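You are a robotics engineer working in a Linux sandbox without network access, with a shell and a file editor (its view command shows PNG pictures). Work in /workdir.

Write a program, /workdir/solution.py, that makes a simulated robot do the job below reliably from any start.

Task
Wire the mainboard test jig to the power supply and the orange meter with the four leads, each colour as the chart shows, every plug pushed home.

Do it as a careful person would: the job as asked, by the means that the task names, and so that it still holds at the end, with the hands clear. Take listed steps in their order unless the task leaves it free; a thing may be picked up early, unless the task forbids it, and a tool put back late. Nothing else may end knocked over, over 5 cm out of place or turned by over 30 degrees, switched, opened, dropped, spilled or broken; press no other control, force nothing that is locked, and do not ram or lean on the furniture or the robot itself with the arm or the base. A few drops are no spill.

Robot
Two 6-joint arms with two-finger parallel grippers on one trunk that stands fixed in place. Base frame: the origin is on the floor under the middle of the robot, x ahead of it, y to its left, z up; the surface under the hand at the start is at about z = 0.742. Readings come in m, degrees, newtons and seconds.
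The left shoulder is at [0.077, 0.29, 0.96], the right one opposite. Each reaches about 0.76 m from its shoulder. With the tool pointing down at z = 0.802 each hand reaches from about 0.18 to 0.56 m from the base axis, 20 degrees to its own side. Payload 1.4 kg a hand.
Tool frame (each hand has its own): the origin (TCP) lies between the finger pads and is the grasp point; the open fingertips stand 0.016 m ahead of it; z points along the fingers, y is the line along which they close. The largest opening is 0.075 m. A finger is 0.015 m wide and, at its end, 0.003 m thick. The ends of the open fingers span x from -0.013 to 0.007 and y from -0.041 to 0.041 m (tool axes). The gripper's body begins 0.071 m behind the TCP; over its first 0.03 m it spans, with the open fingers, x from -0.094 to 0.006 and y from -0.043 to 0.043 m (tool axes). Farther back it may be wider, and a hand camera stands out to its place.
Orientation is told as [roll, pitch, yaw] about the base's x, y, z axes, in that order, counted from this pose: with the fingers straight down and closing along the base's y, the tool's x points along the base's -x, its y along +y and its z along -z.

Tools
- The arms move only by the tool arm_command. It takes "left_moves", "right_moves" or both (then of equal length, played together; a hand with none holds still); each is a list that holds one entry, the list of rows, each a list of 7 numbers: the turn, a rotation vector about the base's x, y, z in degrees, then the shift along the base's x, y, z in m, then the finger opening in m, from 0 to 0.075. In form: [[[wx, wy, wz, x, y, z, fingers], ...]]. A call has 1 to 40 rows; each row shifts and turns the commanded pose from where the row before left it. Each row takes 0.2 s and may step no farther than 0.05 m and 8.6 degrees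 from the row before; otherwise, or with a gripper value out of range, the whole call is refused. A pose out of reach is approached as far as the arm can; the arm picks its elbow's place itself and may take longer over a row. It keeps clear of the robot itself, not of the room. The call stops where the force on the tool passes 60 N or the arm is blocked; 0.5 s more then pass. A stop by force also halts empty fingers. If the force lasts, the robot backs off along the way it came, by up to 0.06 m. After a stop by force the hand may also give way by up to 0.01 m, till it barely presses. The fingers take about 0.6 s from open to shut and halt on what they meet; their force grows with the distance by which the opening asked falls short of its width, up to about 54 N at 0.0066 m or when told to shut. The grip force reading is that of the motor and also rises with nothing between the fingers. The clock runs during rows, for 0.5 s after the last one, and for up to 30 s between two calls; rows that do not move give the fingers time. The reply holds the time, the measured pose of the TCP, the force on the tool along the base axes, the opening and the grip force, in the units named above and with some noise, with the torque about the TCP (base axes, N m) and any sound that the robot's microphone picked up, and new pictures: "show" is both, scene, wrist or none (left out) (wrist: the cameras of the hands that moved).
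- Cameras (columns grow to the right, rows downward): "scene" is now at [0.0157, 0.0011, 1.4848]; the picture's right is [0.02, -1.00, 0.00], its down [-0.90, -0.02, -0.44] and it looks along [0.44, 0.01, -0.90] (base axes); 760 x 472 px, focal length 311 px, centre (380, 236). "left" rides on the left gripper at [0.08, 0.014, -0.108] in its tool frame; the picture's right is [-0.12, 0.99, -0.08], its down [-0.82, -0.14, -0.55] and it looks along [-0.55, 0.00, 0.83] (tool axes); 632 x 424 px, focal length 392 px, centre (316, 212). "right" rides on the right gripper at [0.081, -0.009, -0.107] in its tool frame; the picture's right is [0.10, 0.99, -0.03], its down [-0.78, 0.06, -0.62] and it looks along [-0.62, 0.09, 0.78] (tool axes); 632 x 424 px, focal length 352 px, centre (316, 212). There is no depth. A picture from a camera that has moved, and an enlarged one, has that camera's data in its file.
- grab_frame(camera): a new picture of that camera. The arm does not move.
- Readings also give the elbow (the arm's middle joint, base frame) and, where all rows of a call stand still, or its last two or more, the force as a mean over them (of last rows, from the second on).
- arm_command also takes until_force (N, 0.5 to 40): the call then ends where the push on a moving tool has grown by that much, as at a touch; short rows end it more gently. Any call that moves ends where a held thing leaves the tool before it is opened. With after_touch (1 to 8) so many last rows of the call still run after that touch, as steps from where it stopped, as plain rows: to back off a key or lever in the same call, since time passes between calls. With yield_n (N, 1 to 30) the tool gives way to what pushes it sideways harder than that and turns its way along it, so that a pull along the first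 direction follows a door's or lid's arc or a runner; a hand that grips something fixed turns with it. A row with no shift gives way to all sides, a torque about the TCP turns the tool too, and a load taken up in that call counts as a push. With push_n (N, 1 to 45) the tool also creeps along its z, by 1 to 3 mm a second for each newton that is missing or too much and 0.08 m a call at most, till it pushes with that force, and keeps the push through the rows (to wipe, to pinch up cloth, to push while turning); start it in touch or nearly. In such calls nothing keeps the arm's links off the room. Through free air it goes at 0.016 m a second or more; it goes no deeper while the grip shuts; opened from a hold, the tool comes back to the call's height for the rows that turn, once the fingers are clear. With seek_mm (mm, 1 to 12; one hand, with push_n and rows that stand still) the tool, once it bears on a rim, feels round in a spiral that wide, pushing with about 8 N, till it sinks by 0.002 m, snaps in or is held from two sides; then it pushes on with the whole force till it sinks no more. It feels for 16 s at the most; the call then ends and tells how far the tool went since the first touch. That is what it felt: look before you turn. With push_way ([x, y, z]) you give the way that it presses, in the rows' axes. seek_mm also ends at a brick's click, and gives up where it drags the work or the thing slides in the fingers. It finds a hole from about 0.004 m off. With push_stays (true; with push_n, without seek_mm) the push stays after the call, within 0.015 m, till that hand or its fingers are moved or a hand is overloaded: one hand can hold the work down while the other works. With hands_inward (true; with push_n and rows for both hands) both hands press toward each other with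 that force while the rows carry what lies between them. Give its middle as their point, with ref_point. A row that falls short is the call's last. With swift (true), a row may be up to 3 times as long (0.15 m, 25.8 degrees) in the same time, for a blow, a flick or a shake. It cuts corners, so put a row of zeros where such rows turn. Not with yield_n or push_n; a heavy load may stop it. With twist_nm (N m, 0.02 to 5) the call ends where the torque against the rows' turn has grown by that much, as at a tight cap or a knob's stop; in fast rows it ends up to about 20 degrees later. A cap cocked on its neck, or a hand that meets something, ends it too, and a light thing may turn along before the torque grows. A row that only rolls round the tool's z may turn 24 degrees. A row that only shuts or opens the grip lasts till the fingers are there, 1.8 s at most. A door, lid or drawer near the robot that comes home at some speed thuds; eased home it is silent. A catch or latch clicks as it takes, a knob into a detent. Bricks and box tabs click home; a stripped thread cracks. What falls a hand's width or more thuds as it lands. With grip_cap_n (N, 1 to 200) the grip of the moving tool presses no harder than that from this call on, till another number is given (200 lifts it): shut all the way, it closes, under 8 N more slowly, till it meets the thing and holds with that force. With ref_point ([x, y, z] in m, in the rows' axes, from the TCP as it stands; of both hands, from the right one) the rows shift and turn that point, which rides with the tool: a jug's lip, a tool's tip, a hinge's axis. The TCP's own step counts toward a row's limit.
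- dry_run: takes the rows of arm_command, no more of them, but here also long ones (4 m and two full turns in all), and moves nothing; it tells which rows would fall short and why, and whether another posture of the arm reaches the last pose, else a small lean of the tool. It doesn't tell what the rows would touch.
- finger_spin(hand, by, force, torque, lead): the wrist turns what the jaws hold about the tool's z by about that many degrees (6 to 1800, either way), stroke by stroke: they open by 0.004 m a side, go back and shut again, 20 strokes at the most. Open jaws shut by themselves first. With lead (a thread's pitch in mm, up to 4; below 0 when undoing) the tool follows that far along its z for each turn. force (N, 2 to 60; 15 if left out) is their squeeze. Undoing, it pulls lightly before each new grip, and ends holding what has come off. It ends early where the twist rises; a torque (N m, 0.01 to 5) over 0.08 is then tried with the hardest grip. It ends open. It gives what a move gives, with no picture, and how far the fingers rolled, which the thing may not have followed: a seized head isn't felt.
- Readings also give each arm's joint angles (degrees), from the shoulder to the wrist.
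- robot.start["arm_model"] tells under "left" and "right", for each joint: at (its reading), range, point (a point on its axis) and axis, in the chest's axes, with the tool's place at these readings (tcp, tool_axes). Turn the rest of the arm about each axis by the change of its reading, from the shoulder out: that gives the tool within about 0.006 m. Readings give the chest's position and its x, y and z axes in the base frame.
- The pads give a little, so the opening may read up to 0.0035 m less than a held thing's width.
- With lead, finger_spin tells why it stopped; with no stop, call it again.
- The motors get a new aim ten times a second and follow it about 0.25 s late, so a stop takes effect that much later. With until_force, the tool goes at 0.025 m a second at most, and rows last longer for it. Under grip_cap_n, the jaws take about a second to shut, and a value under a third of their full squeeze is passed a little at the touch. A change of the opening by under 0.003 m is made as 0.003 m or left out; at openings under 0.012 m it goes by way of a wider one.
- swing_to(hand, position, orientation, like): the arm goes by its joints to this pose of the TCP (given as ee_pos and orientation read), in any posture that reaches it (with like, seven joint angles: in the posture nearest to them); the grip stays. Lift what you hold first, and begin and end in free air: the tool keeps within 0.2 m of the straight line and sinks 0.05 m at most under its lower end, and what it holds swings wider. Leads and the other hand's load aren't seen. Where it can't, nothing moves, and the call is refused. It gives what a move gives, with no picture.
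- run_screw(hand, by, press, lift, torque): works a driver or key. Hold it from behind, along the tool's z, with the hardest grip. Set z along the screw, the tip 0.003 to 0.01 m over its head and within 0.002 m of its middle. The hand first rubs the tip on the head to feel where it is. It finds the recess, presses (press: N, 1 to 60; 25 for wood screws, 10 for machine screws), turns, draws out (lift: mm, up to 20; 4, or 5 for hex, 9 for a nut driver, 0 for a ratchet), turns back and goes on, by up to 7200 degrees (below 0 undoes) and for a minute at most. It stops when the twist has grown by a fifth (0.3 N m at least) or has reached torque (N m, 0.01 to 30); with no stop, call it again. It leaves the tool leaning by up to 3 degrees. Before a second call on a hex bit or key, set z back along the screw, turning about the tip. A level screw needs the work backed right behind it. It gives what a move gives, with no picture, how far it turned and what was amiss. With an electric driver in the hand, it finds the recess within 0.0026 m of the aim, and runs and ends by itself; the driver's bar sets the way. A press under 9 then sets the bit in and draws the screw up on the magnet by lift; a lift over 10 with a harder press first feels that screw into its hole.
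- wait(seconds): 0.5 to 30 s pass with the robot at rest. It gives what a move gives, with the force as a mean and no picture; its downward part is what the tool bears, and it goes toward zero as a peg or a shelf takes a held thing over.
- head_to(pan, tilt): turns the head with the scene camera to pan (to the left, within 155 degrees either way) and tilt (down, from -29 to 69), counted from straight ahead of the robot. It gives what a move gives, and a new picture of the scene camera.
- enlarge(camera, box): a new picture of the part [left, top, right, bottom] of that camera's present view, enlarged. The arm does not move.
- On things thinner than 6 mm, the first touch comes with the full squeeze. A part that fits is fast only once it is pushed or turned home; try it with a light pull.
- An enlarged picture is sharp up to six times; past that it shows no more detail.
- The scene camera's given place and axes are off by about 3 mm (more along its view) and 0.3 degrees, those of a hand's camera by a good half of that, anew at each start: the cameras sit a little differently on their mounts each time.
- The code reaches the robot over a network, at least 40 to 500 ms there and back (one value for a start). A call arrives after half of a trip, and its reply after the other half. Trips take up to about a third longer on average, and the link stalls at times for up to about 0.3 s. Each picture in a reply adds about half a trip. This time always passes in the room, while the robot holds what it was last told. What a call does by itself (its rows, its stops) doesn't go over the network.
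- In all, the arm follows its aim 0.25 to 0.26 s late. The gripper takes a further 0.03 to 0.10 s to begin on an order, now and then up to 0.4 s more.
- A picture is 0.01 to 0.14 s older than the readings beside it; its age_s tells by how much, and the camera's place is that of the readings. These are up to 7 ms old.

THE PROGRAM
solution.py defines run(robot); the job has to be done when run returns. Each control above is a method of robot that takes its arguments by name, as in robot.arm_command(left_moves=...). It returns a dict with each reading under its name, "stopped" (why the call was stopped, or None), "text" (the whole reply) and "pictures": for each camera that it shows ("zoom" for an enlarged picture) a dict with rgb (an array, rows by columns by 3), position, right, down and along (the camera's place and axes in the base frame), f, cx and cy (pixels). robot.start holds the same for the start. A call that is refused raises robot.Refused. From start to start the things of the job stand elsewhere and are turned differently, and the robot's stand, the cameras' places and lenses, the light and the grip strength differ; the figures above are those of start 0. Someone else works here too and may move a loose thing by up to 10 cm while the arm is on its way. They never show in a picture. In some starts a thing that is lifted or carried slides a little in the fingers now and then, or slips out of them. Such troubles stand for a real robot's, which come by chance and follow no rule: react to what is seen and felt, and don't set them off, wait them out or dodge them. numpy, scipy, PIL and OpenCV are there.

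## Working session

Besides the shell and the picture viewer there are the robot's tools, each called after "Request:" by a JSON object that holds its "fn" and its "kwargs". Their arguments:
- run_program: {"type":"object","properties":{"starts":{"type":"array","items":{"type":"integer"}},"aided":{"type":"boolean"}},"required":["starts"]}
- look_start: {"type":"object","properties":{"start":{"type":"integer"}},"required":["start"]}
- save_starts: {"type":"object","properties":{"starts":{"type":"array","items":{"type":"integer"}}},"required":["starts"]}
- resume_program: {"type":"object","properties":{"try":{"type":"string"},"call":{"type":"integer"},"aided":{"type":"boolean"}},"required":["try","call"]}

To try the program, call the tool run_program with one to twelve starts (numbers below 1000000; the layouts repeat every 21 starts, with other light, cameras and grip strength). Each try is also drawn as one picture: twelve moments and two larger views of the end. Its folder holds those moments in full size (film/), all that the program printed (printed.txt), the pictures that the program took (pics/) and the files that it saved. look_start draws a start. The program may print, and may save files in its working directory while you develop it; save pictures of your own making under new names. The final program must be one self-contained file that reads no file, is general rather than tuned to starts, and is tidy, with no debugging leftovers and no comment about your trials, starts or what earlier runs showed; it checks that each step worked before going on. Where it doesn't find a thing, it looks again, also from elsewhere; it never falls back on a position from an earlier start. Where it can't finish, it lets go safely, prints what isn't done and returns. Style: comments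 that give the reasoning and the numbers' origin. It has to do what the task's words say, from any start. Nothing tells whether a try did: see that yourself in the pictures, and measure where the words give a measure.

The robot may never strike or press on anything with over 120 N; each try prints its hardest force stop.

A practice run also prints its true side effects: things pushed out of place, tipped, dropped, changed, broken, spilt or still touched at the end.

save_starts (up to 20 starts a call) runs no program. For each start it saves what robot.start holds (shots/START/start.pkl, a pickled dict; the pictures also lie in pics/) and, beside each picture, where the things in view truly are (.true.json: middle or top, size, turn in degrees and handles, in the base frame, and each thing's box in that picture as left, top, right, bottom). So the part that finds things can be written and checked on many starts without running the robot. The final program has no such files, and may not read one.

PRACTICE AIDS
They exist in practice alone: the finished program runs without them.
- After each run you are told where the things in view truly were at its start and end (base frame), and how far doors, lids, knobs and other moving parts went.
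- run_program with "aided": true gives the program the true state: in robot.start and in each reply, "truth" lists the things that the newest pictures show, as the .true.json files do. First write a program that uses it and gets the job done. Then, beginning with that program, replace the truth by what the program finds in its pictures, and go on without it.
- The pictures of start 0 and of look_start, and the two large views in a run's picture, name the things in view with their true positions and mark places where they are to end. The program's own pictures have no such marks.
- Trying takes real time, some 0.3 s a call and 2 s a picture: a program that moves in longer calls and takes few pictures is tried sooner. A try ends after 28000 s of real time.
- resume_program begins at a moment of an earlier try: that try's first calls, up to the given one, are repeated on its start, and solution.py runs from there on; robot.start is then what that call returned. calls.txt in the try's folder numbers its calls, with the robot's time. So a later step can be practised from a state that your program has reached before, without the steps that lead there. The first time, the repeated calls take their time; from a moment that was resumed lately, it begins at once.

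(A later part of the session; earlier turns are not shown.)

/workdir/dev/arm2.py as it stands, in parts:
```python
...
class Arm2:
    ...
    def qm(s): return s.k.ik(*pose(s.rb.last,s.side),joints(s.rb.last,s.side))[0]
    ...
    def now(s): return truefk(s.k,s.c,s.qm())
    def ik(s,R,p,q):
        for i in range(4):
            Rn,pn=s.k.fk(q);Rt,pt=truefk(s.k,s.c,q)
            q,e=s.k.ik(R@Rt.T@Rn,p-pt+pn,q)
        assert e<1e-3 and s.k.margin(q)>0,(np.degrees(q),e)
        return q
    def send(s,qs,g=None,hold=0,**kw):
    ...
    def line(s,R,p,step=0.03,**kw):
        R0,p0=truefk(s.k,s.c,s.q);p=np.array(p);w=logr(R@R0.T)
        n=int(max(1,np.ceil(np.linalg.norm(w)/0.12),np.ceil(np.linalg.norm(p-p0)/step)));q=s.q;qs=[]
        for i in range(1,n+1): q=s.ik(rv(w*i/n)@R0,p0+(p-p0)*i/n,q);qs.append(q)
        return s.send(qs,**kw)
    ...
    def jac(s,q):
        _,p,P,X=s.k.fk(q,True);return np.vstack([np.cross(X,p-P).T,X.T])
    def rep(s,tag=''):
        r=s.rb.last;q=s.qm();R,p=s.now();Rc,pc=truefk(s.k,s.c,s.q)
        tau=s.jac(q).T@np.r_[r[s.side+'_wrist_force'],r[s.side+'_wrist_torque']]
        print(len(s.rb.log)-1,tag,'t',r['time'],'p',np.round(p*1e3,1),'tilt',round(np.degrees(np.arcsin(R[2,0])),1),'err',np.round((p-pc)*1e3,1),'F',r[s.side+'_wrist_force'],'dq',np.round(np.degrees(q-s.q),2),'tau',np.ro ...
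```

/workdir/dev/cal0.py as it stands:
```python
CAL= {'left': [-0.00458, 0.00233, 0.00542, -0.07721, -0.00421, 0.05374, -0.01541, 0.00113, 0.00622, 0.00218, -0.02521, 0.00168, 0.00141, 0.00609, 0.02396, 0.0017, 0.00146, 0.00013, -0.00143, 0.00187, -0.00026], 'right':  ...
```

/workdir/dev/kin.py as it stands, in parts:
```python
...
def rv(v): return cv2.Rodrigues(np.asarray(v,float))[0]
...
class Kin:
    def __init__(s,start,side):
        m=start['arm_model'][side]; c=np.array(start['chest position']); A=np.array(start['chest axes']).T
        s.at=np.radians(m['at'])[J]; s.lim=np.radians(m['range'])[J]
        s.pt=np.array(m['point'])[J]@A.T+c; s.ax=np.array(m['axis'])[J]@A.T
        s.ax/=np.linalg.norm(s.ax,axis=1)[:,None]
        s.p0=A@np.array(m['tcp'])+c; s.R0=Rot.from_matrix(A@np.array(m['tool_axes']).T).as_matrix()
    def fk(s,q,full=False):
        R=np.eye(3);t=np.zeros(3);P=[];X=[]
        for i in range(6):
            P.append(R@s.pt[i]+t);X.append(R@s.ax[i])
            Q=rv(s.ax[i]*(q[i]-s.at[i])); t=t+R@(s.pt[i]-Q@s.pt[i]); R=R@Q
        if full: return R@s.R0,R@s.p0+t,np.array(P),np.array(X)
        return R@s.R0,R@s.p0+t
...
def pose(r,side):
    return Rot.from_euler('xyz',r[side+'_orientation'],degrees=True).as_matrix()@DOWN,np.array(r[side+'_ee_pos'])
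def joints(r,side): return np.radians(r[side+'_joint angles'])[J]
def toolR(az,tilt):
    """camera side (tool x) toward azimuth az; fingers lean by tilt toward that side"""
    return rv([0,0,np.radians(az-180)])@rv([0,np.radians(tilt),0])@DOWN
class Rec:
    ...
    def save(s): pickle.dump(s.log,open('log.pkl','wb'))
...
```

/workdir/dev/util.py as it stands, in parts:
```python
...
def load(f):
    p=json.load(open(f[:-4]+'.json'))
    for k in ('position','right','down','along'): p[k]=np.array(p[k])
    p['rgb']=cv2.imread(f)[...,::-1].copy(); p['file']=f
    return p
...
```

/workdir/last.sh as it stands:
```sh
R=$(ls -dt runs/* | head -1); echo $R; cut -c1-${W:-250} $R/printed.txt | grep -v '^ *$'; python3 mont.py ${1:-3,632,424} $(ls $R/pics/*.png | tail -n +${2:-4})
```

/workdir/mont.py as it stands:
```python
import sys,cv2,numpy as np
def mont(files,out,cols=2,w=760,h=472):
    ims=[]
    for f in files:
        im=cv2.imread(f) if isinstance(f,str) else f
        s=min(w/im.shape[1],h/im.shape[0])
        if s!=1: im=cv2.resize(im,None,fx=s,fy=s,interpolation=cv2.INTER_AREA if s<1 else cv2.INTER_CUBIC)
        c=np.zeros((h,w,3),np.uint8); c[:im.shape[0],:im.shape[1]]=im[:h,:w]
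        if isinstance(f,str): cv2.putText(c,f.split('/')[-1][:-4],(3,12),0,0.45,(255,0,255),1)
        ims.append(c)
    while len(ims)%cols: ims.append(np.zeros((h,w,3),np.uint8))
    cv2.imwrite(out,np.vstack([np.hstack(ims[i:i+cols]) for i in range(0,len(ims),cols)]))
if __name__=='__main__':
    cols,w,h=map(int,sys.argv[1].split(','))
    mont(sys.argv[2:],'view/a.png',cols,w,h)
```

View /workdir/view/a.png

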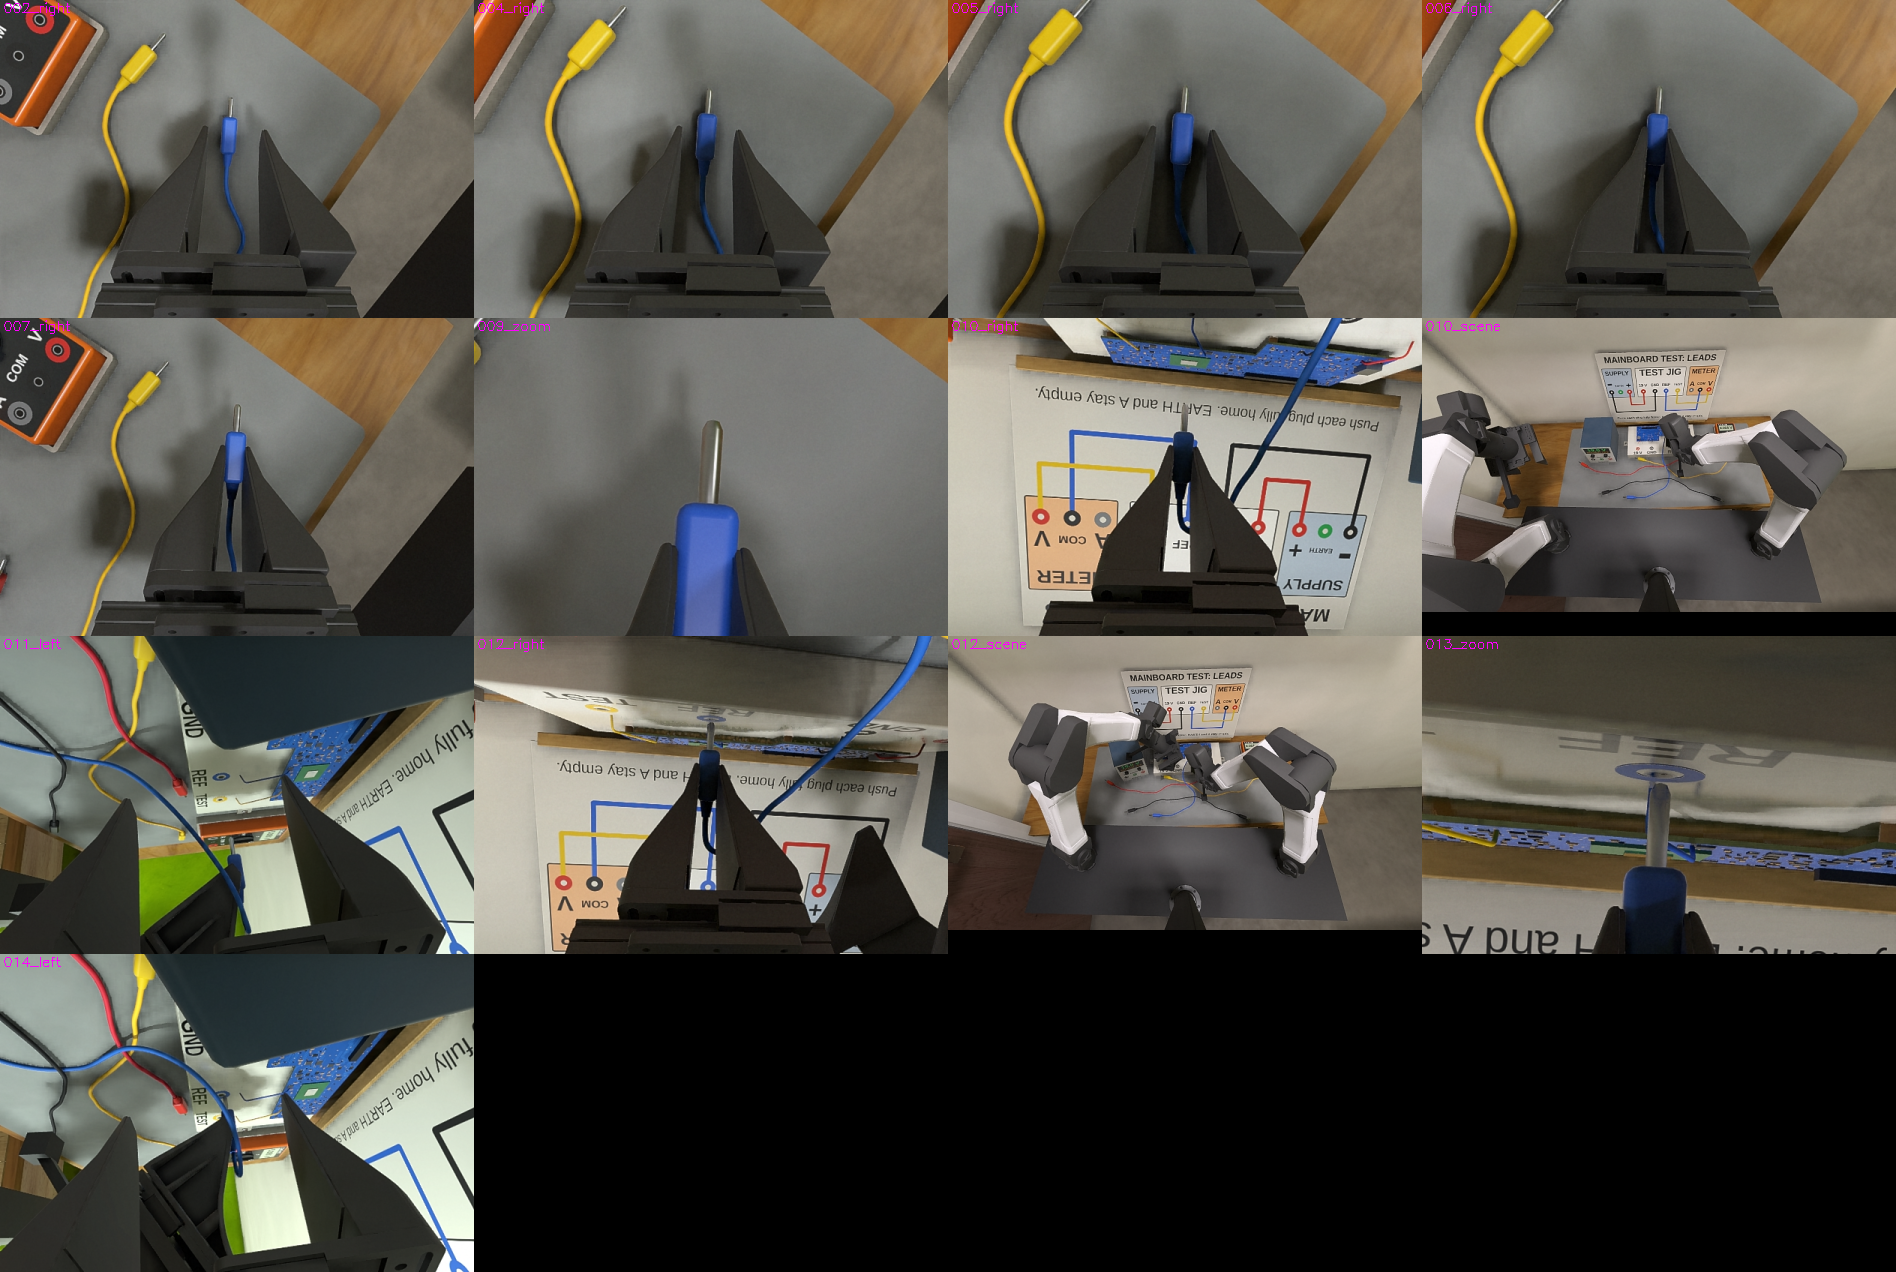

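```bash
cd /workdir && python3 - <<'EOF'
import pickle
st=pickle.load(open('shots/0/start.pkl','rb'))
open('dev/am.py','w').write('AM='+repr(st['arm_model'])+'\n')
EOF
cat > dev/e5.py <<'EOF'
def tr(rb,r,name='blue banana'):
    print('   TRUTH',[(t['centre'],t.get('yaw'),t.get('tilt')) for t in r.get('truth',[]) if name in t['name']])
def run(robot):
    np.set_printoptions(precision=4,suppress=True,linewidth=250)
    print('arm_model' in robot.start); robot.start.setdefault('arm_model',AM)
    rb=Rec(robot); L=Arm2(rb,'left',CAL['left']); A=Arm2(rb,'right',CAL['right']);A.g=0
    s=np.array([0.4450,-0.0468,0.7725])
    R=toolR(184,-58);tip=np.array([-0.53,0,0.848])*0.012+np.array([0.848,0,0.53])*0.0365
    p=s-R@tip
    A.q=A.ik(R,p+[0,0,0.005],A.q)
    for i,z in enumerate(np.arange(0.003,-0.04,-0.002)):
        r=A.line(R,p+[0,0,z],hold=2,show='wrist' if i%2 else 'none');A.rep()
        if i%2: tr(rb,r); rb.enlarge(camera='right',box=[216,70,416,210])
        if r['right_wrist_force'][2]>35 or r['stopped']:break
    rb.save()
    print(' '*3000)
EOF
cat dev/kin.py dev/arm2.py dev/cal0.py dev/am.py dev/e5.py > solution.py
```

```text
(no output)
```

Request:
{"fn": "resume_program", "kwargs": {"try": "007_start0", "call": 10, "aided": true}}

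```text
start 0: the program ran to its end; ended at 57 s after 33 calls; force stops 0; side effects: rig blue lead b is still touched; rig blue lead is still touched; picture: runs/008_start0/film.png
truly, at the start (base frame, m): red patch lead middle [0.354, 0.104, 0.746]; red banana plug middle [0.37, 0.329, 0.748], turned -29.0 degrees; red banana plug middle [0.407, -0.123, 0.748], turned 12.0 degrees; yellow patch lead middle [0.354, -0.127, 0.746]; yellow banana plug middle [0.399, 0.093, 0.748], turned -15.0 degrees; yellow banana plug middle [0.399, -0.341, 0.748], turned -5.0 degrees; black patch lead middle [0.28, 0.0, 0.746]; black banana plug middle [0.246, 0.223, 0.748], turned 17.0 degrees; black banana plug middle [0.23, -0.222, 0.748], turned -9.0 degrees; blue patch lead middle [0.266, -0.128, 0.745]; blue banana plug middle [0.234, 0.092, 0.748], turned 33.0 degrees; blue banana plug middle [0.318, -0.337, 0.748], turned 33.0 degrees; small power supply middle [0.447, 0.247, 0.806], turned -87.0 degrees; orange meter middle [0.504, -0.289, 0.76], turned -86.0 degrees
truly, at the end (base frame, m): red patch lead middle [0.354, 0.104, 0.746]; red banana plug middle [0.37, 0.329, 0.748], turned -29.0 degrees; red banana plug middle [0.407, -0.123, 0.748], turned 12.0 degrees; yellow patch lead middle [0.354, -0.127, 0.746]; yellow banana plug middle [0.399, 0.093, 0.748], turned -15.0 degrees; black patch lead middle [0.284, -0.002, 0.746]; black banana plug middle [0.246, 0.223, 0.748], turned 17.0 degrees; black banana plug middle [0.229, -0.224, 0.748], turned -21.0 degrees; blue patch lead middle [0.351, 0.003, 0.771]; blue banana plug middle [0.23, 0.124, 0.748], turned -1.0 degrees; blue banana plug middle [0.471, -0.036, 0.794], turned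 -89.0 degrees; small power supply middle [0.455, 0.24, 0.806], turned -68.0 degrees; orange meter middle [0.504, -0.289, 0.76], turned -86.0 degrees
```

```bash
cd /workdir && bash last.sh 4,474,318; R=$(ls -dt runs/* | head -1); python3 mont.py 4,474,318 $R/pics/*zoom.png
```

```text
runs/008_start0
True
1  t 28.4 p [433.4 -46.4 810.9] tilt -57.8 err [ 0.4  1.2 -1.1] F [-1.0, -1.1, 1.7] dq [ 0.17  0.38 -0.55  0.45  0.17 -0.4 ] tau [-0.12 -0.41  0.16  0.1   0.13 -0.1 ] g 0.0109 54.0
2  t 29.6 p [434.4 -45.6 810.8] tilt -58.2 err [1.4 2.  0.8] F [-2.7, -1.2, 3.5] dq [ 0.23  0.28 -0.62  0.22  0.4  -0.33] tau [ 0.29 -0.99  0.12  0.04  0.14 -0.14] g 0.0109 54.1
   TRUTH [([0.23, 0.124, 0.748], -1.0, 90), ([0.449, -0.044, 0.794], -86.0, 1)]
4  t 31.1 p [435.2 -45.5 810.6] tilt -58.7 err [2.2 2.1 2.6] F [-0.5, -0.3, 3.6] dq [ 0.2   0.1  -0.44 -0.27  0.49 -0.35] tau [ 0.05 -1.39 -0.77 -0.37  0.13 -0.06] g 0.0109 54.7
5  t 32.4 p [435.1 -45.5 810.4] tilt -59.0 err [2.1 2.1 4.4] F [-2.1, -0.4, 5.8] dq [ 0.33 -0.17 -0.33 -0.3   0.87 -0.29] tau [ 0.4  -2.13 -0.92 -0.48  0.16 -0.05] g 0.0109 53.9
   TRUTH [([0.23, 0.124, 0.748], -1.0, 90), ([0.45, -0.043, 0.794], -86.0, 0)]
7  t 33.9 p [436.3 -46.4 810. ] tilt -59.3 err [3.2 1.3 6. ] F [-2.6, -2.0, 7.0] dq [ 0.17 -0.35 -0.21 -0.62  0.92 -0.38] tau [-0.08 -2.43 -0.72 -0.43  0.42 -0.12] g 0.0109 53.8
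8  t 35.1 p [437.7 -46.  809.6] tilt -59.8 err [4.7 1.7 7.6] F [-4.4, -1.9, 8.6] dq [ 0.22 -0.32 -0.3  -1.    1.36 -0.27] tau [ 0.42 -2.89 -0.67 -0.42  0.35 -0.12] g 0.0109 53.9
   TRUTH [([0.23, 0.124, 0.748], -1.0, 90), ([0.451, -0.043, 0.794], -86.0, 1)]
10  t 36.6 p [439.2 -45.8 809.2] tilt -60.3 err [6.1 1.8 9.2] F [-2.9, -1.9, 9.0] dq [ 0.15 -0.34 -0.21 -1.68  1.47 -0.41] tau [ 0.02 -3.28 -1.24 -0.73  0.5  -0.11] g 0.0109 53.5
11  t 37.9 p [440.3 -45.6 808.9] tilt -60.6 err [ 7.3  2.  10.9] F [-3.1, -0.2, 9.2] dq [ 0.05 -0.48 -0.14 -2.08  1.43 -0.33] tau [ 0.66 -3.5  -1.65 -0.91  0.3  -0.03] g 0.0109 54.5
   TRUTH [([0.23, 0.124, 0.748], -1.0, 90), ([0.454, -0.042, 0.794], -87.0, 2)]
13  t 39.3 p [440.7 -45.8 808.7] tilt -60.8 err [ 7.7  1.8 12.7] F [-3.6, 0.1, 8.9] dq [-0.04 -0.77  0.08 -2.35  1.31 -0.38] tau [ 0.9  -3.35 -1.5  -0.86  0.21 -0.02] g 0.0109 53.5
14  t 40.6 p [441.8 -45.1 808.1] tilt -61.3 err [ 8.8  2.6 14.1] F [-4.1, -1.4, 11.6] dq [ 0.02 -0.75 -0.01 -2.7   1.58 -0.36] tau [ 0.46 -4.33 -1.77 -1.07  0.5  -0.05] g 0.0109 54.0
   TRUTH [([0.23, 0.124, 0.748], -1.0, 90), ([0.456, -0.042, 0.794], -87.0, 3)]
16  t 42.1 p [442.6 -45.  808.1] tilt -61.7 err [ 9.6  2.7 16.1] F [-5.7, -2.3, 11.8] dq [ 0.02 -0.92  0.09 -3.09  1.78 -0.36] tau [ 0.59 -4.13 -1.14 -0.82  0.49 -0.12] g 0.0109 53.9
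17  t 43.3 p [443.6 -44.4 807.7] tilt -62.0 err [10.6  3.2 17.7] F [-6.1, -3.4, 12.5] dq [ 0.05 -0.99  0.   -3.25  1.98 -0.31] tau [ 0.22 -4.27 -0.94 -0.77  0.71 -0.16] g 0.0109 54.1
   TRUTH [([0.23, 0.124, 0.748], -1.0, 90), ([0.458, -0.041, 0.794], -87.0, 4)]
19  t 44.8 p [445.6 -43.9 807.5] tilt -62.6 err [12.5  3.7 19.5] F [-7.9, -3.5, 14.0] dq [ 0.01 -0.9  -0.05 -4.    2.16 -0.61] tau [ 0.62 -4.75 -0.87 -0.84  0.71 -0.15] g 0.0109 54.2
20  t 46.1 p [446.5 -43.4 807. ] tilt -63.0 err [13.5  4.2 21. ] F [-8.0, -3.4, 13.6] dq [ 0.05 -0.91 -0.05 -4.42  2.41 -0.6 ] tau [ 0.7  -4.58 -0.75 -0.8   0.68 -0.16] g 0.0109 54.2
   TRUTH [([0.23, 0.124, 0.748], -1.0, 90), ([0.461, -0.04, 0.794], -87.0, 5)]
22  t 47.6 p [447.7 -43.2 806.8] tilt -63.4 err [14.7  4.5 22.8] F [-8.0, -3.5, 14.6] dq [ 0.04 -0.98 -0.04 -4.85  2.6  -0.61] tau [ 0.7  -5.05 -1.04 -1.    0.7  -0.16] g 0.0109 54.2
23  t 48.8 p [448.3 -43.1 806.8] tilt -63.6 err [15.3  4.6 24.8] F [-7.7, -3.0, 15.3] dq [ 0.02 -1.25 -0.02 -4.85  2.66 -0.69] tau [ 0.78 -5.44 -1.44 -1.2   0.71 -0.14] g 0.0109 53.7
   TRUTH [([0.23, 0.124, 0.748], -1.0, 90), ([0.463, -0.039, 0.794], -88.0, 6)]
25  t 50.3 p [450.5 -42.5 806.1] tilt -64.3 err [17.5  5.1 26.1] F [-9.2, -3.4, 17.0] dq [-0.05 -0.99 -0.11 -5.8   2.87 -0.75] tau [ 1.02 -6.   -1.42 -1.32  0.75 -0.15] g 0.0109 53.6
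26  t 51.5 p [452.  -41.5 806. ] tilt -64.8 err [18.9  6.1 28. ] F [-8.8, -4.1, 17.3] dq [ 0.05 -0.93 -0.29 -6.19  3.29 -0.73] tau [ 0.64 -6.18 -1.5  -1.42  0.9  -0.16] g 0.0109 54.7
   TRUTH [([0.23, 0.124, 0.748], -1.0, 90), ([0.467, -0.038, 0.794], -88.0, 7)]
28  t 53.0 p [452.4 -41.6 805.8] tilt -65.0 err [19.3  6.  29.8] F [-9.5, -3.4, 19.0] dq [ 0.03 -1.18 -0.18 -6.32  3.34 -0.8 ] tau [ 1.09 -6.91 -1.94 -1.68  0.84 -0.13] g 0.0109 54.0
29  t 54.3 p [453.5 -41.3 805.4] tilt -65.4 err [20.5  6.4 31.4] F [-10.5, -4.8, 18.0] dq [ 0.03 -1.17 -0.19 -6.81  3.55 -0.81] tau [ 0.77 -6.22 -1.04 -1.31  0.99 -0.18] g 0.0109 54.5
   TRUTH [([0.23, 0.124, 0.748], -1.0, 90), ([0.469, -0.037, 0.794], -88.0, 8)]
31  t 55.8 p [453.7 -41.1 804.7] tilt -65.7 err [20.7  6.6 32.7] F [-8.4, -3.4, 17.7] dq [ 0.07 -1.26  0.01 -7.35  3.67 -0.8 ] tau [ 0.8  -6.52 -1.9  -1.7   0.85 -0.09] g 0.0109 53.5
32  t 57.0 p [454.8 -41.1 804.3] tilt -66.0 err [21.7  6.5 34.3] F [-8.5, -3.6, 18.4] dq [ 0.06 -1.32 -0.06 -7.53  3.94 -0.79] tau [ 0.74 -6.78 -1.99 -1.77  0.94 -0.16] g 0.0109 53.8
   TRUTH [([0.23, 0.124, 0.748], -1.0, 90), ([0.471, -0.036, 0.794], -89.0, 9)]
```

View /workdir/view/a.png

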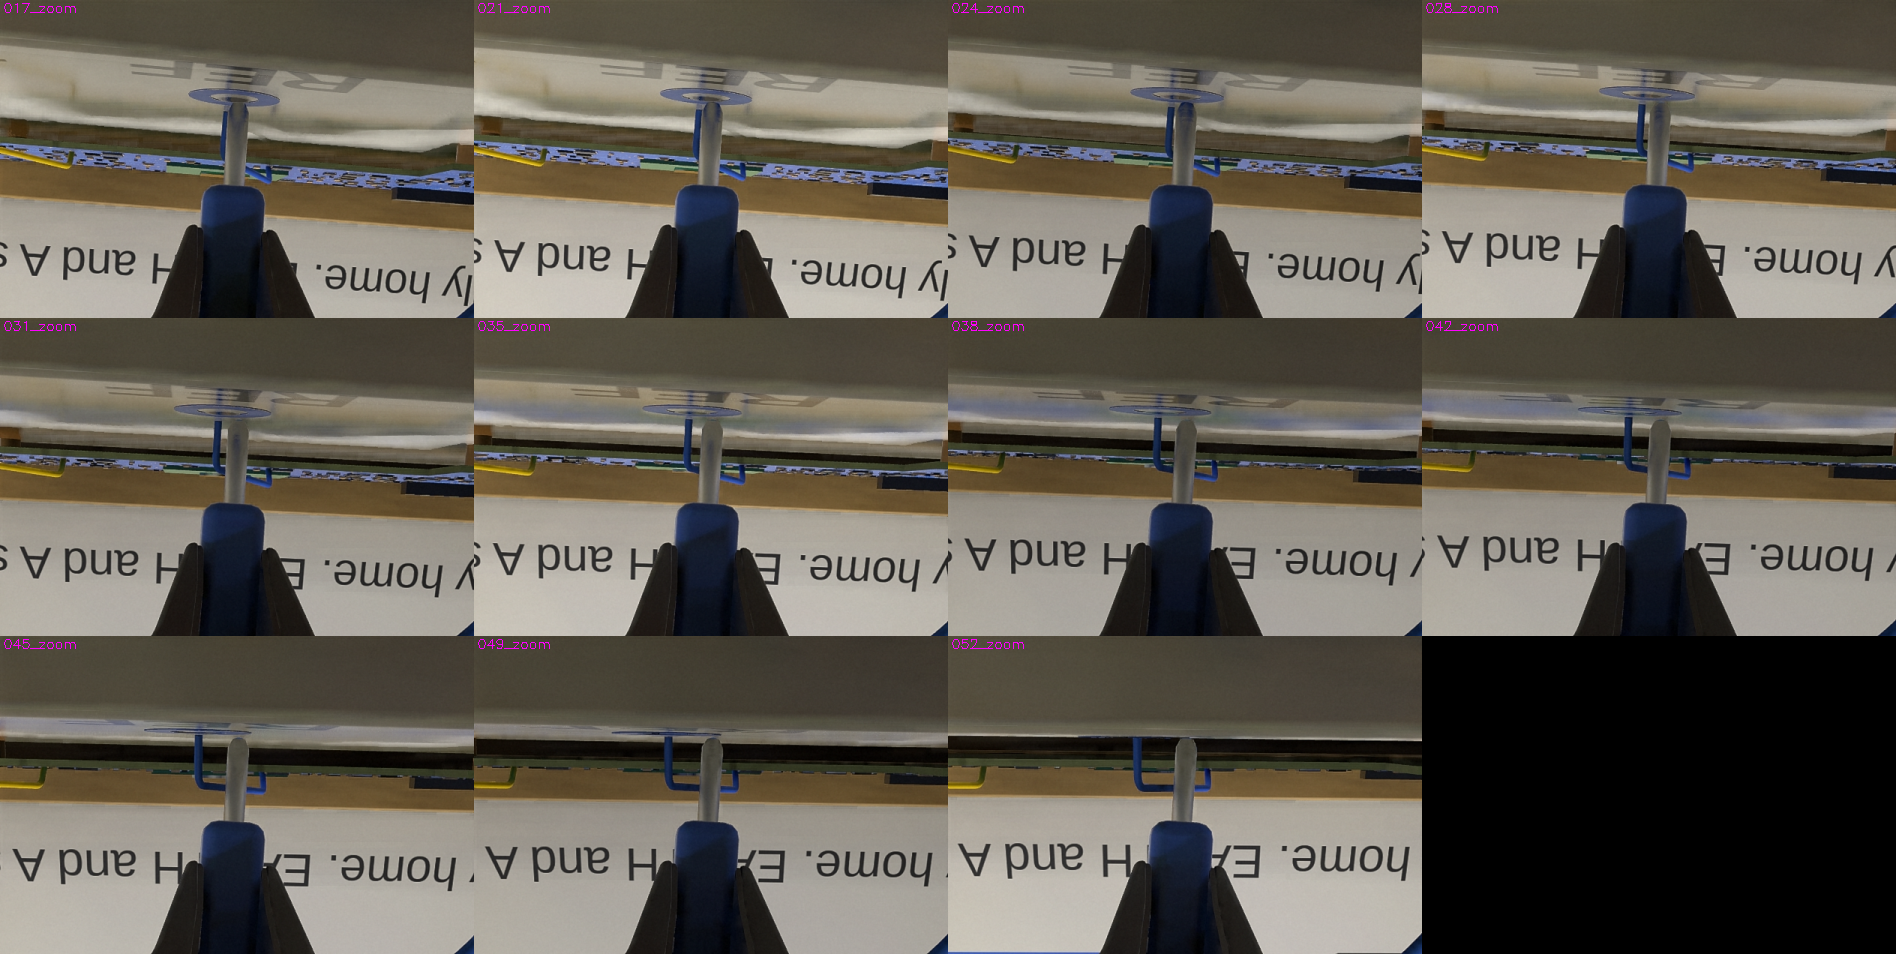

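```bash
cd /workdir && cat > dev/e5.py <<'EOF'
def tr(rb,r,name='blue banana'):
    print('   TRUTH',[(t['centre'],t.get('yaw'),t.get('tilt')) for t in r.get('truth',[]) if name in t['name']])
def run(robot):
    np.set_printoptions(precision=4,suppress=True,linewidth=250)
    rb=Rec(robot); L=Arm2(rb,'left',CAL['left']); A=Arm2(rb,'right',CAL['right']);A.g=0
    A.rep()
    r=A.send([],hold=3,push_n=15,push_way=[0,0,-1],seek_mm=4,show='wrist');A.rep();tr(rb,r); rb.enlarge(camera='right',box=[216,70,416,210])
    r=A.send([],hold=10,push_n=25,push_way=[0,0,-1],show='wrist');A.rep();tr(rb,r); rb.enlarge(camera='right',box=[216,70,416,210])
    r=A.send([],hold=3,show='wrist');A.rep();tr(rb,r); rb.enlarge(camera='right',box=[216,70,416,210])
    r=A.send([],hold=5,g=0.02,show='wrist');A.rep();tr(rb,r); rb.enlarge(camera='right',box=[216,70,416,210])
    rb.save()
    print(' '*3000)
EOF
cat dev/kin.py dev/arm2.py dev/cal0.py dev/e5.py > solution.py
```

```text
(no output)
```

Request:
{"fn": "resume_program", "kwargs": {"try": "007_start0", "call": 10, "aided": true}}

```text
start 0: the program ran to its end; ended at 51 s after 8 calls; force stops 0; side effects: rig black lead is still touched; picture: runs/009_start0/film.png
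truly, at the start (base frame, m): red patch lead middle [0.354, 0.104, 0.746]; red banana plug middle [0.37, 0.329, 0.748], turned -29.0 degrees; red banana plug middle [0.407, -0.123, 0.748], turned 12.0 degrees; yellow patch lead middle [0.354, -0.127, 0.746]; yellow banana plug middle [0.399, 0.093, 0.748], turned -15.0 degrees; yellow banana plug middle [0.399, -0.341, 0.748], turned -5.0 degrees; black patch lead middle [0.28, 0.0, 0.746]; black banana plug middle [0.246, 0.223, 0.748], turned 17.0 degrees; black banana plug middle [0.23, -0.222, 0.748], turned -9.0 degrees; blue patch lead middle [0.266, -0.128, 0.745]; blue banana plug middle [0.234, 0.092, 0.748], turned 33.0 degrees; blue banana plug middle [0.318, -0.337, 0.748], turned 33.0 degrees; small power supply middle [0.447, 0.247, 0.806], turned -87.0 degrees; orange meter middle [0.504, -0.289, 0.76], turned -86.0 degrees
truly, at the end (base frame, m): red patch lead middle [0.354, 0.104, 0.746]; red banana plug middle [0.37, 0.329, 0.748], turned -29.0 degrees; red banana plug middle [0.407, -0.123, 0.748], turned 12.0 degrees; yellow patch lead middle [0.354, -0.127, 0.746]; yellow banana plug middle [0.399, 0.093, 0.748], turned -15.0 degrees; yellow banana plug middle [0.399, -0.341, 0.748], turned -5.0 degrees; black patch lead middle [0.284, -0.002, 0.746]; black banana plug middle [0.246, 0.223, 0.748], turned 17.0 degrees; black banana plug middle [0.229, -0.224, 0.748], turned -21.0 degrees; blue patch lead middle [0.357, 0.01, 0.761]; blue banana plug middle [0.23, 0.124, 0.748], turned -1.0 degrees; blue banana plug middle [0.487, -0.042, 0.78], turned -41.0 degrees; small power supply middle [0.455, 0.24, 0.806], turned -68.0 degrees; orange meter middle [0.504, -0.289, 0.76], turned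 -86.0 degrees
```

```bash
cd /workdir && W=500 bash last.sh 4,474,318; R=$(ls -dt runs/* | head -1); python3 mont.py 4,474,318 $R/pics/*zoom.png
```

```text
runs/009_start0
0  t 27.0 p [433.8 -46.2 812.5] tilt -57.8 err [0. 0. 0.] F [1.1, -0.3, 1.4] dq [0. 0. 0. 0. 0. 0.] tau [-0.37 -0.67 -0.62 -0.29  0.14 -0.02] g 0.0109 53.7
   !! ['the right tool went since the first touch: [-0.0028, -0.0036, -0.0019]']
1  t 44.6 p [432.8 -48.  805. ] tilt -64.9 err [0. 0. 0.] F [-1.2, -1.6, 11.2] dq [0. 0. 0. 0. 0. 0.] tau [-0.27 -4.54 -2.43 -1.69  0.63 -0.06] g 0.0109 54.0
   TRUTH [([0.23, 0.124, 0.748], -1.0, 90), ([0.45, -0.045, 0.794], -87.0, 9)]
3  t 47.4 p [441.3 -47.1 801.8] tilt -68.5 err [0. 0. 0.] F [-12.3, -6.0, 24.8] dq [0. 0. 0. 0. 0. 0.] tau [ 0.81 -8.61 -1.82 -2.62  1.32 -0.16] g 0.0109 53.8
   TRUTH [([0.23, 0.124, 0.748], -1.0, 90), ([0.459, -0.042, 0.793], -89.0, 13)]
5  t 48.9 p [441.4 -47.1 801.8] tilt -68.5 err [0.1 0.  0. ] F [-11.4, -4.8, 23.9] dq [-0.01  0.01 -0.02  0.01 -0.01 -0.01] tau [ 1.03 -8.45 -2.12 -2.64  1.13 -0.08] g 0.0109 53.4
   TRUTH [([0.23, 0.124, 0.748], -1.0, 90), ([0.459, -0.042, 0.793], -89.0, 13)]
7  t 51.0 p [433.4 -47.1 784.9] tilt -64.8 err [ -7.9   0.  -16.8] F [3.5, 1.4, 9.2] dq [-0.37  0.67 -0.07  3.31 -3.14  0.87] tau [-0.46 -4.17 -3.34 -1.69  0.28  0.13] g 0.0205 0.1
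   TRUTH [([0.23, 0.124, 0.748], -1.0, 90), ([0.487, -0.042, 0.78], -41.0, 74)]
```

View /workdir/view/a.png

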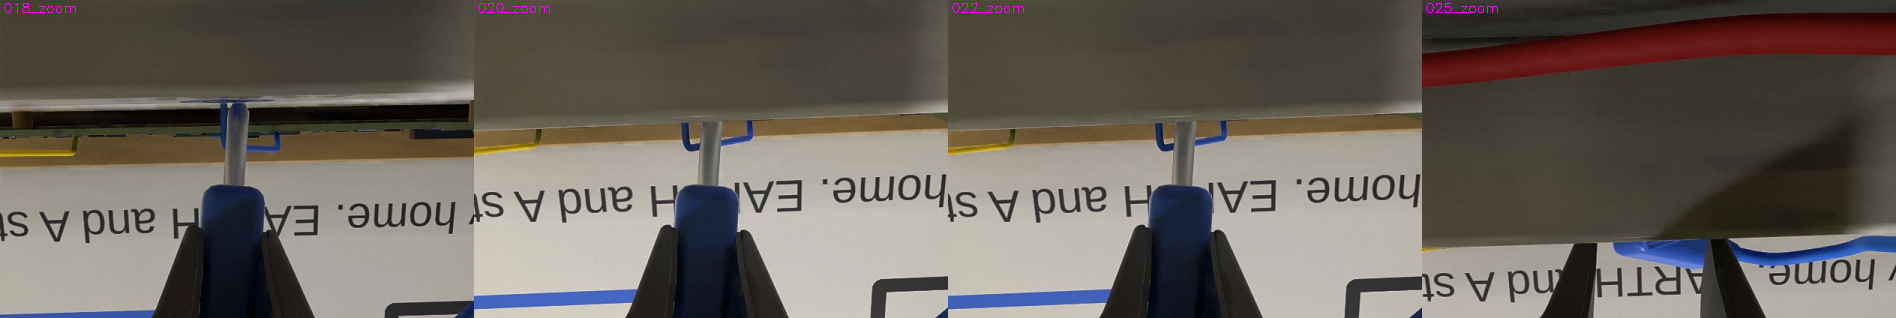

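```bash
cd /workdir && cat > dev/t4.py <<'EOF'
import sys; sys.path.insert(0,'dev')
from util import *
from kin import *
exec(open('dev/arm2.py').read());exec(open('dev/cal0.py').read())
from scipy.optimize import least_squares
def series(logs,side):
    st=logs[0][2];k=Kin(st,side);R,p=pose(st,side);out=[]
    for n,kw,r in logs[1:]:
        if n!='arm_command' or side+'_moves' not in kw: continue
        if r['stopped'] or 'push_n' in kw: break
        for row in kw[side+'_moves'][0]: R=rv(np.radians(row[:3]))@R;p=p+row[3:6]
        q=k.ik(*pose(r,side),joints(r,side))[0];qc=k.ik(R,p,q)[0]
        _,pp,P,X=k.fk(q,True);Jm=np.vstack([np.cross(X,pp-P).T,X.T])
        out.append((q-qc,Jm.T@np.r_[r[side+'_wrist_force'],r[side+'_wrist_torque']],Jm,r[side+'_wrist_force'],r[side+'_wrist_torque'],q))
    return out
ld=lambda r:pickle.load(open(f'runs/{r}/log.pkl','rb'))
if __name__=='__main__':
    S=series(ld('007_start0')[:11]+ld('008_start0')[1:],'right')+series(ld('005_start0'),'right')
    def f(x,show=False):
        K=x[:6];res=[]
        for dq,tau,Jm,F,T,q in S:
            W=1/np.array([.15,.15,.15,.06,.05,.03])
            B=-K[:,None]*np.linalg.inv(Jm)[:,:3];y=tau-K*(dq-x[6:12]/100)
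            e=np.linalg.lstsq(B*W[:,None],y*W,rcond=None)[0];res+=list((B@e-y)*W)
            if show: print(np.round(e*1e3,1),np.round((Jm@dq)[:3]*1e3,1),F,T,np.round(B@e-y,2))
        return np.r_[res,x[6:]*3]
    x=least_squares(f,np.r_[200,200,200,15,15,15,np.zeros(6)]).x;print(x);f(x,True)
    S=series(ld('003_start0'),'left')
    for j in range(6):
        a=np.array([[s[0][j],s[1][j]] for s in S]);print(j,np.polyfit(a[:,0],a[:,1],1),np.corrcoef(a.T)[0,1],a.std(0))
EOF
python3 dev/t4.py
```

```text
[ 5449771.0882      139.8598 19499333.1802       15.7263       13.9158       10.774         0.2257        0.2856        0.2856        0.2856       -0.3288        0.197 ]
[0.  1.2 0.9] [-1.4  1.6 -0.8] [2.3, 1.6, -1.5] [0.04, 0.03, 0.0] [-0.    0.28  0.    0.4   0.33  0.14]
[-1.4  1.7  1.3] [-2.1  2.6  0.4] [-0.8, -0.6, 2.0] [0.02, 0.04, -0.02] [ 0.   -0.18 -0.   -0.25 -0.27 -0.11]
[-0.7  0.5  1.4] [-1.8  1.2  0.5] [0.0, -0.2, 1.2] [0.05, 0.02, -0.01] [ 0.   -0.04 -0.   -0.06 -0.13 -0.02]
[-0.7  0.   1.5] [-2.5  0.4  0.7] [-0.1, 1.6, 1.8] [0.07, 0.04, 0.01] [-0.    0.08  0.    0.11  0.05  0.07]
[-1.9  0.6  1.9] [-2.4  1.5 -0.1] [-0.4, -0.2, -2.8] [-0.02, 0.01, 0.0] [ 0.   -0.23 -0.   -0.33  0.3  -0.02]
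[1.8 0.5 1.3] [-0.5 -0.7 -0.6] [-1.7, -2.5, 1.5] [-0.07, 0.02, 0.05] [ 0.   -0.19 -0.   -0.28 -0.25  0.09]
[ 2.3  1.8 -1.2] [ 0.8  1.1 -1.6] [0.8, -0.6, 2.1] [-0.02, 0.02, 0.02] [ 0.    0.23  0.    0.33 -0.14 -0.04]
[ 1.8  2.  -0.3] [ 0.3  1.2 -1.1] [-1.0, -1.1, 1.7] [-0.05, 0.08, 0.04] [ 0.   -0.08 -0.   -0.11 -0.05 -0.  ]
[ 1.8  2.5 -0.8] [1.4 2.  0.8] [-2.7, -1.2, 3.5] [-0.08, 0.03, 0.06] [-0.   -0.07 -0.   -0.1  -0.01  0.04]
[ 1.4  1.9 -0.7] [2.2 2.1 2.6] [-0.5, -0.3, 3.6] [-0.04, 0.06, 0.04] [-0.    0.14  0.    0.2   0.02 -0.04]
[ 0.5  2.2 -1. ] [2.1 2.1 4.4] [-2.1, -0.4, 5.8] [-0.05, 0.07, 0.02] [-0.    0.22  0.    0.32  0.06 -0.05]
[ 0.9  1.2 -1.1] [3.3 1.3 6. ] [-2.6, -2.0, 7.0] [-0.05, 0.06, 0.02] [ 0.    0.15  0.    0.22 -0.16  0.02]
[ 1.   1.6 -2.1] [4.8 1.6 7.7] [-4.4, -1.9, 8.6] [-0.06, 0.11, 0.03] [-0.    0.1   0.    0.15  0.01  0.03]
[ 1.   1.1 -2.7] [6.3 1.8 9.3] [-2.9, -1.9, 9.0] [-0.06, 0.06, 0.01] [-0.    0.23  0.    0.32 -0.1   0.01]
[ 1.3  0.5 -2.5] [ 7.4  1.9 11. ] [-3.1, -0.2, 9.2] [-0.1, 0.07, -0.05] [-0.    0.29  0.    0.41  0.11 -0.04]
[ 1.  -0.5 -1.5] [ 7.8  1.7 12.9] [-3.6, 0.1, 8.9] [-0.1, 0.06, -0.05] [-0.    0.18  0.    0.26  0.19 -0.05]
[ 1.   0.  -3.1] [ 8.8  2.4 14.3] [-4.1, -1.4, 11.6] [-0.07, 0.08, -0.05] [-0.    0.32  0.    0.45 -0.05 -0.03]
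[ 0.7 -0.3 -2.7] [ 9.7  2.4 16.4] [-5.7, -2.3, 11.8] [-0.07, 0.09, 0.02] [-0.    0.06  0.    0.08  0.01  0.04]
[ 0.8  0.1 -2.6] [10.6  3.  18.1] [-6.1, -3.4, 12.5] [-0.09, 0.09, -0.02] [ 0.   -0.03 -0.   -0.04 -0.17  0.09]
[ 1.1  0.  -3.9] [12.5  3.3 20. ] [-7.9, -3.5, 14.0] [-0.09, 0.07, -0.04] [ 0.   -0.07 -0.   -0.1  -0.12  0.03]
[ 0.9  0.2 -3.8] [13.3  3.7 21.6] [-8.0, -3.4, 13.6] [-0.1, 0.06, -0.03] [ 0.   -0.19 -0.   -0.27 -0.04  0.03]
[ 0.9  0.1 -4.2] [14.4  3.9 23.5] [-8.0, -3.5, 14.6] [-0.08, 0.05, 0.01] [-0.   -0.11 -0.   -0.16 -0.01  0.04]
[ 1.  -0.  -3.5] [14.9  3.9 25.5] [-7.7, -3.0, 15.3] [-0.1, 0.05, -0.02] [-0.    0.01  0.    0.01  0.01  0.  ]
[ 1.4 -0.2 -5.7] [17.   4.3 27. ] [-9.2, -3.4, 17.0] [-0.1, 0.05, -0.01] [-0.   -0.01 -0.   -0.02  0.03  0.01]
[ 1.5  0.7 -6.1] [18.3  5.2 29.1] [-8.8, -4.1, 17.3] [-0.07, 0.02, -0.01] [ 0.   -0.03 -0.   -0.05 -0.04  0.01]
[ 1.3  0.3 -6.2] [18.6  5.  30.9] [-9.5, -3.4, 19.0] [-0.09, 0.04, -0.02] [-0.    0.15  0.    0.21  0.04 -0.03]
[ 1.3  0.3 -5.6] [19.6  5.2 32.7] [-10.5, -4.8, 18.0] [-0.09, 0.02, -0.04] [ 0.   -0.23 -0.   -0.33 -0.06  0.02]
[ 0.5 -0.1 -5.8] [19.6  5.3 34.1] [-8.4, -3.4, 17.7] [-0.05, 0.01, -0.03] [ 0.   -0.04 -0.   -0.05  0.1  -0.07]
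[ 0.7  0.  -5.8] [20.6  5.1 35.7] [-8.5, -3.6, 18.4] [-0.12, -0.01, -0.03] [-0.   -0.03 -0.   -0.04  0.08  0.  ]
[-0.5  1.4  2.5] [-0.1  1.5  1.9] [0.6, 0.4, 1.8] [-0.02, 0.04, -0.02] [ 0.   -0.1  -0.   -0.15  0.14 -0.02]
[-1.7  1.2  2.1] [-1.5  1.2  1.6] [-0.5, -0.1, 1.4] [-0.03, 0.05, -0.03] [ 0.   -0.24 -0.   -0.34 -0.01 -0.02]
[-1.3 -0.2  2.4] [-1.5 -0.   1.9] [-0.1, -1.0, 1.2] [-0.01, 0.01, -0.06] [-0.   -0.08 -0.   -0.12 -0.09  0.01]
[-1.8 -0.4  1.5] [-1.7 -0.2  0.8] [-0.1, 0.2, 0.8] [-0.01, 0.01, -0.04] [ 0.   -0.16 -0.   -0.23  0.09 -0.02]
[-2.   0.2  2.1] [-1.8  0.3  1.4] [0.7, 0.5, 0.7] [-0.03, 0.0, -0.01] [ 0.   -0.04 -0.   -0.05  0.17 -0.03]
[-0.9 -0.4 -0.5] [-2.1 -0.   3.3] [-0.7, 0.2, 11.5] [-0.06, -0.11, 0.01] [-0.   -0.3  -0.   -0.43 -0.04 -0.  ]
[ 2.2 -1.4 -4. ] [-2.6  0.2  5.9] [1.1, 0.3, 24.6] [-0.08, -0.29, 0.05] [-0.   -0.02 -0.   -0.03 -0.01  0.02]
[ 2.5 -0.8 -4.8] [-4.9  1.4  7.7] [2.1, -1.2, 29.8] [-0.07, -0.32, 0.05] [-0.    0.2   0.    0.29 -0.21  0.06]
[ 3.2 -0.6 -5.9] [-6.7  2.   8.8] [2.1, 0.3, 33.8] [-0.11, -0.45, 0.04] [ 0.    0.18  0.    0.25  0.02 -0.02]
[ 4.  -0.9 -8.7] [-7.3  1.8 11.4] [1.3, 0.8, 46.2] [-0.12, -0.59, 0.02] [ 0.   -0.14 -0.   -0.2  -0.03 -0.05]
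[ 5.1 -1.1 -9.8] [-7.6  1.9 14.2] [2.2, 2.8, 54.5] [-0.22, -0.76, 0.08] [ 0.   -0.15 -0.   -0.21  0.21 -0.09]
0 [13.1483  0.0134] 0.2760875686800905 [0.0038 0.1823]
1 [-14.1652   0.1466] -0.2158304302621804 [0.0055 0.3641]
2 [56.6324  0.4409] 0.3653768928551467 [0.0065 1.0064]
3 [-19.2854   0.2925] -0.1481055953476399 [0.0056 0.7228]
4 [-6.009   0.0261] -0.1921117039383297 [0.0026 0.0818]
5 [7.8636 0.0382] 0.5512368427190883 [0.0059 0.0842]
```

```bash
cd /workdir && cat > dev/e5.py <<'EOF'
def tr(rb,r,name='blue banana'):
    print('   TRUTH',[(t['centre'],t.get('yaw'),t.get('tilt')) for t in r.get('truth',[]) if name in t['name']])
K=np.array([230,230,230,14,14,11.])
def run(robot):
    np.set_printoptions(precision=4,suppress=True,linewidth=250)
    rb=Rec(robot); L=Arm2(rb,'left',CAL['left']); A=Arm2(rb,'right',CAL['right']);A.g=0
    s=np.array([0.4450,-0.0468,0.7725])
    R=toolR(184,-58);tip=np.array([-0.53,0,0.848])*0.012+np.array([0.848,0,0.53])*0.0365
    p=s-R@tip
    A.q=A.ik(R,p+[0,0,0.005],A.q)
    p0=np.array([0.4315,-0.0463,0.811])
    def load(q,F): return A.jac(q).T@np.r_[F,np.cross(R@tip,F)]/K
    for dx,dy in [(0,0),(-1,0),(-2,0),(-3,0),(-4,0),(1,0),(2,0),(0,1),(0,2),(0,-1),(0,-2)]:
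        p=p0+[dx/1e3,dy/1e3,0]
        qd=A.ik(R,p+[0,0,0.002],A.q);A.send([A.ik(R,p+[0,0,0.006],A.q)]*2+[qd])
        for i in range(5):
            e=A.now()[1]-p
            if np.linalg.norm(e[:2])<0.0004:break
            A.send([A.q+0.7*(qd-A.qm())])
        A.rep(f'== {dx},{dy} it{i}');b=A.q-qd
        q=A.ik(R,p,A.q)
        for F in (2,5,8):
            A.send([q+b+load(q,np.array([0,0,-F]))],hold=2);A.rep(F)
        r=rb.enlarge(camera='right',box=[246,70,386,164])
    rb.save()
    print(' '*3000)
EOF
cat dev/kin.py dev/arm2.py dev/cal0.py dev/e5.py > solution.py
```

```text
(no output)
```

Request:
{"fn": "resume_program", "kwargs": {"try": "007_start0", "call": 10}}

```text
start 0: the program ran to its end; ended at 108 s after 84 calls; force stops 0; side effects: rig blue lead b is still touched; picture: runs/010_start0/film.png
truly, at the start (base frame, m): red patch lead middle [0.354, 0.104, 0.746]; red banana plug middle [0.37, 0.329, 0.748], turned -29.0 degrees; red banana plug middle [0.407, -0.123, 0.748], turned 12.0 degrees; yellow patch lead middle [0.354, -0.127, 0.746]; yellow banana plug middle [0.399, 0.093, 0.748], turned -15.0 degrees; yellow banana plug middle [0.399, -0.341, 0.748], turned -5.0 degrees; black patch lead middle [0.28, 0.0, 0.746]; black banana plug middle [0.246, 0.223, 0.748], turned 17.0 degrees; black banana plug middle [0.23, -0.222, 0.748], turned -9.0 degrees; blue patch lead middle [0.266, -0.128, 0.745]; blue banana plug middle [0.234, 0.092, 0.748], turned 33.0 degrees; blue banana plug middle [0.318, -0.337, 0.748], turned 33.0 degrees; small power supply middle [0.447, 0.247, 0.806], turned -87.0 degrees; orange meter middle [0.504, -0.289, 0.76], turned -86.0 degrees
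truly, at the end (base frame, m): red patch lead middle [0.354, 0.104, 0.746]; red banana plug middle [0.37, 0.329, 0.748], turned -29.0 degrees; red banana plug middle [0.407, -0.123, 0.748], turned 12.0 degrees; yellow patch lead middle [0.354, -0.127, 0.746]; yellow banana plug middle [0.399, 0.093, 0.748], turned -15.0 degrees; yellow banana plug middle [0.399, -0.341, 0.748], turned -5.0 degrees; black patch lead middle [0.284, -0.002, 0.746]; black banana plug middle [0.246, 0.223, 0.748], turned 17.0 degrees; black banana plug middle [0.229, -0.224, 0.748], turned -21.0 degrees; blue patch lead middle [0.345, 0.004, 0.77]; blue banana plug middle [0.23, 0.124, 0.748], turned -1.0 degrees; blue banana plug middle [0.445, -0.046, 0.79], turned -86.0 degrees; small power supply middle [0.455, 0.24, 0.806], turned -68.0 degrees; orange meter middle [0.504, -0.289, 0.76], turned -86.0 degrees
```

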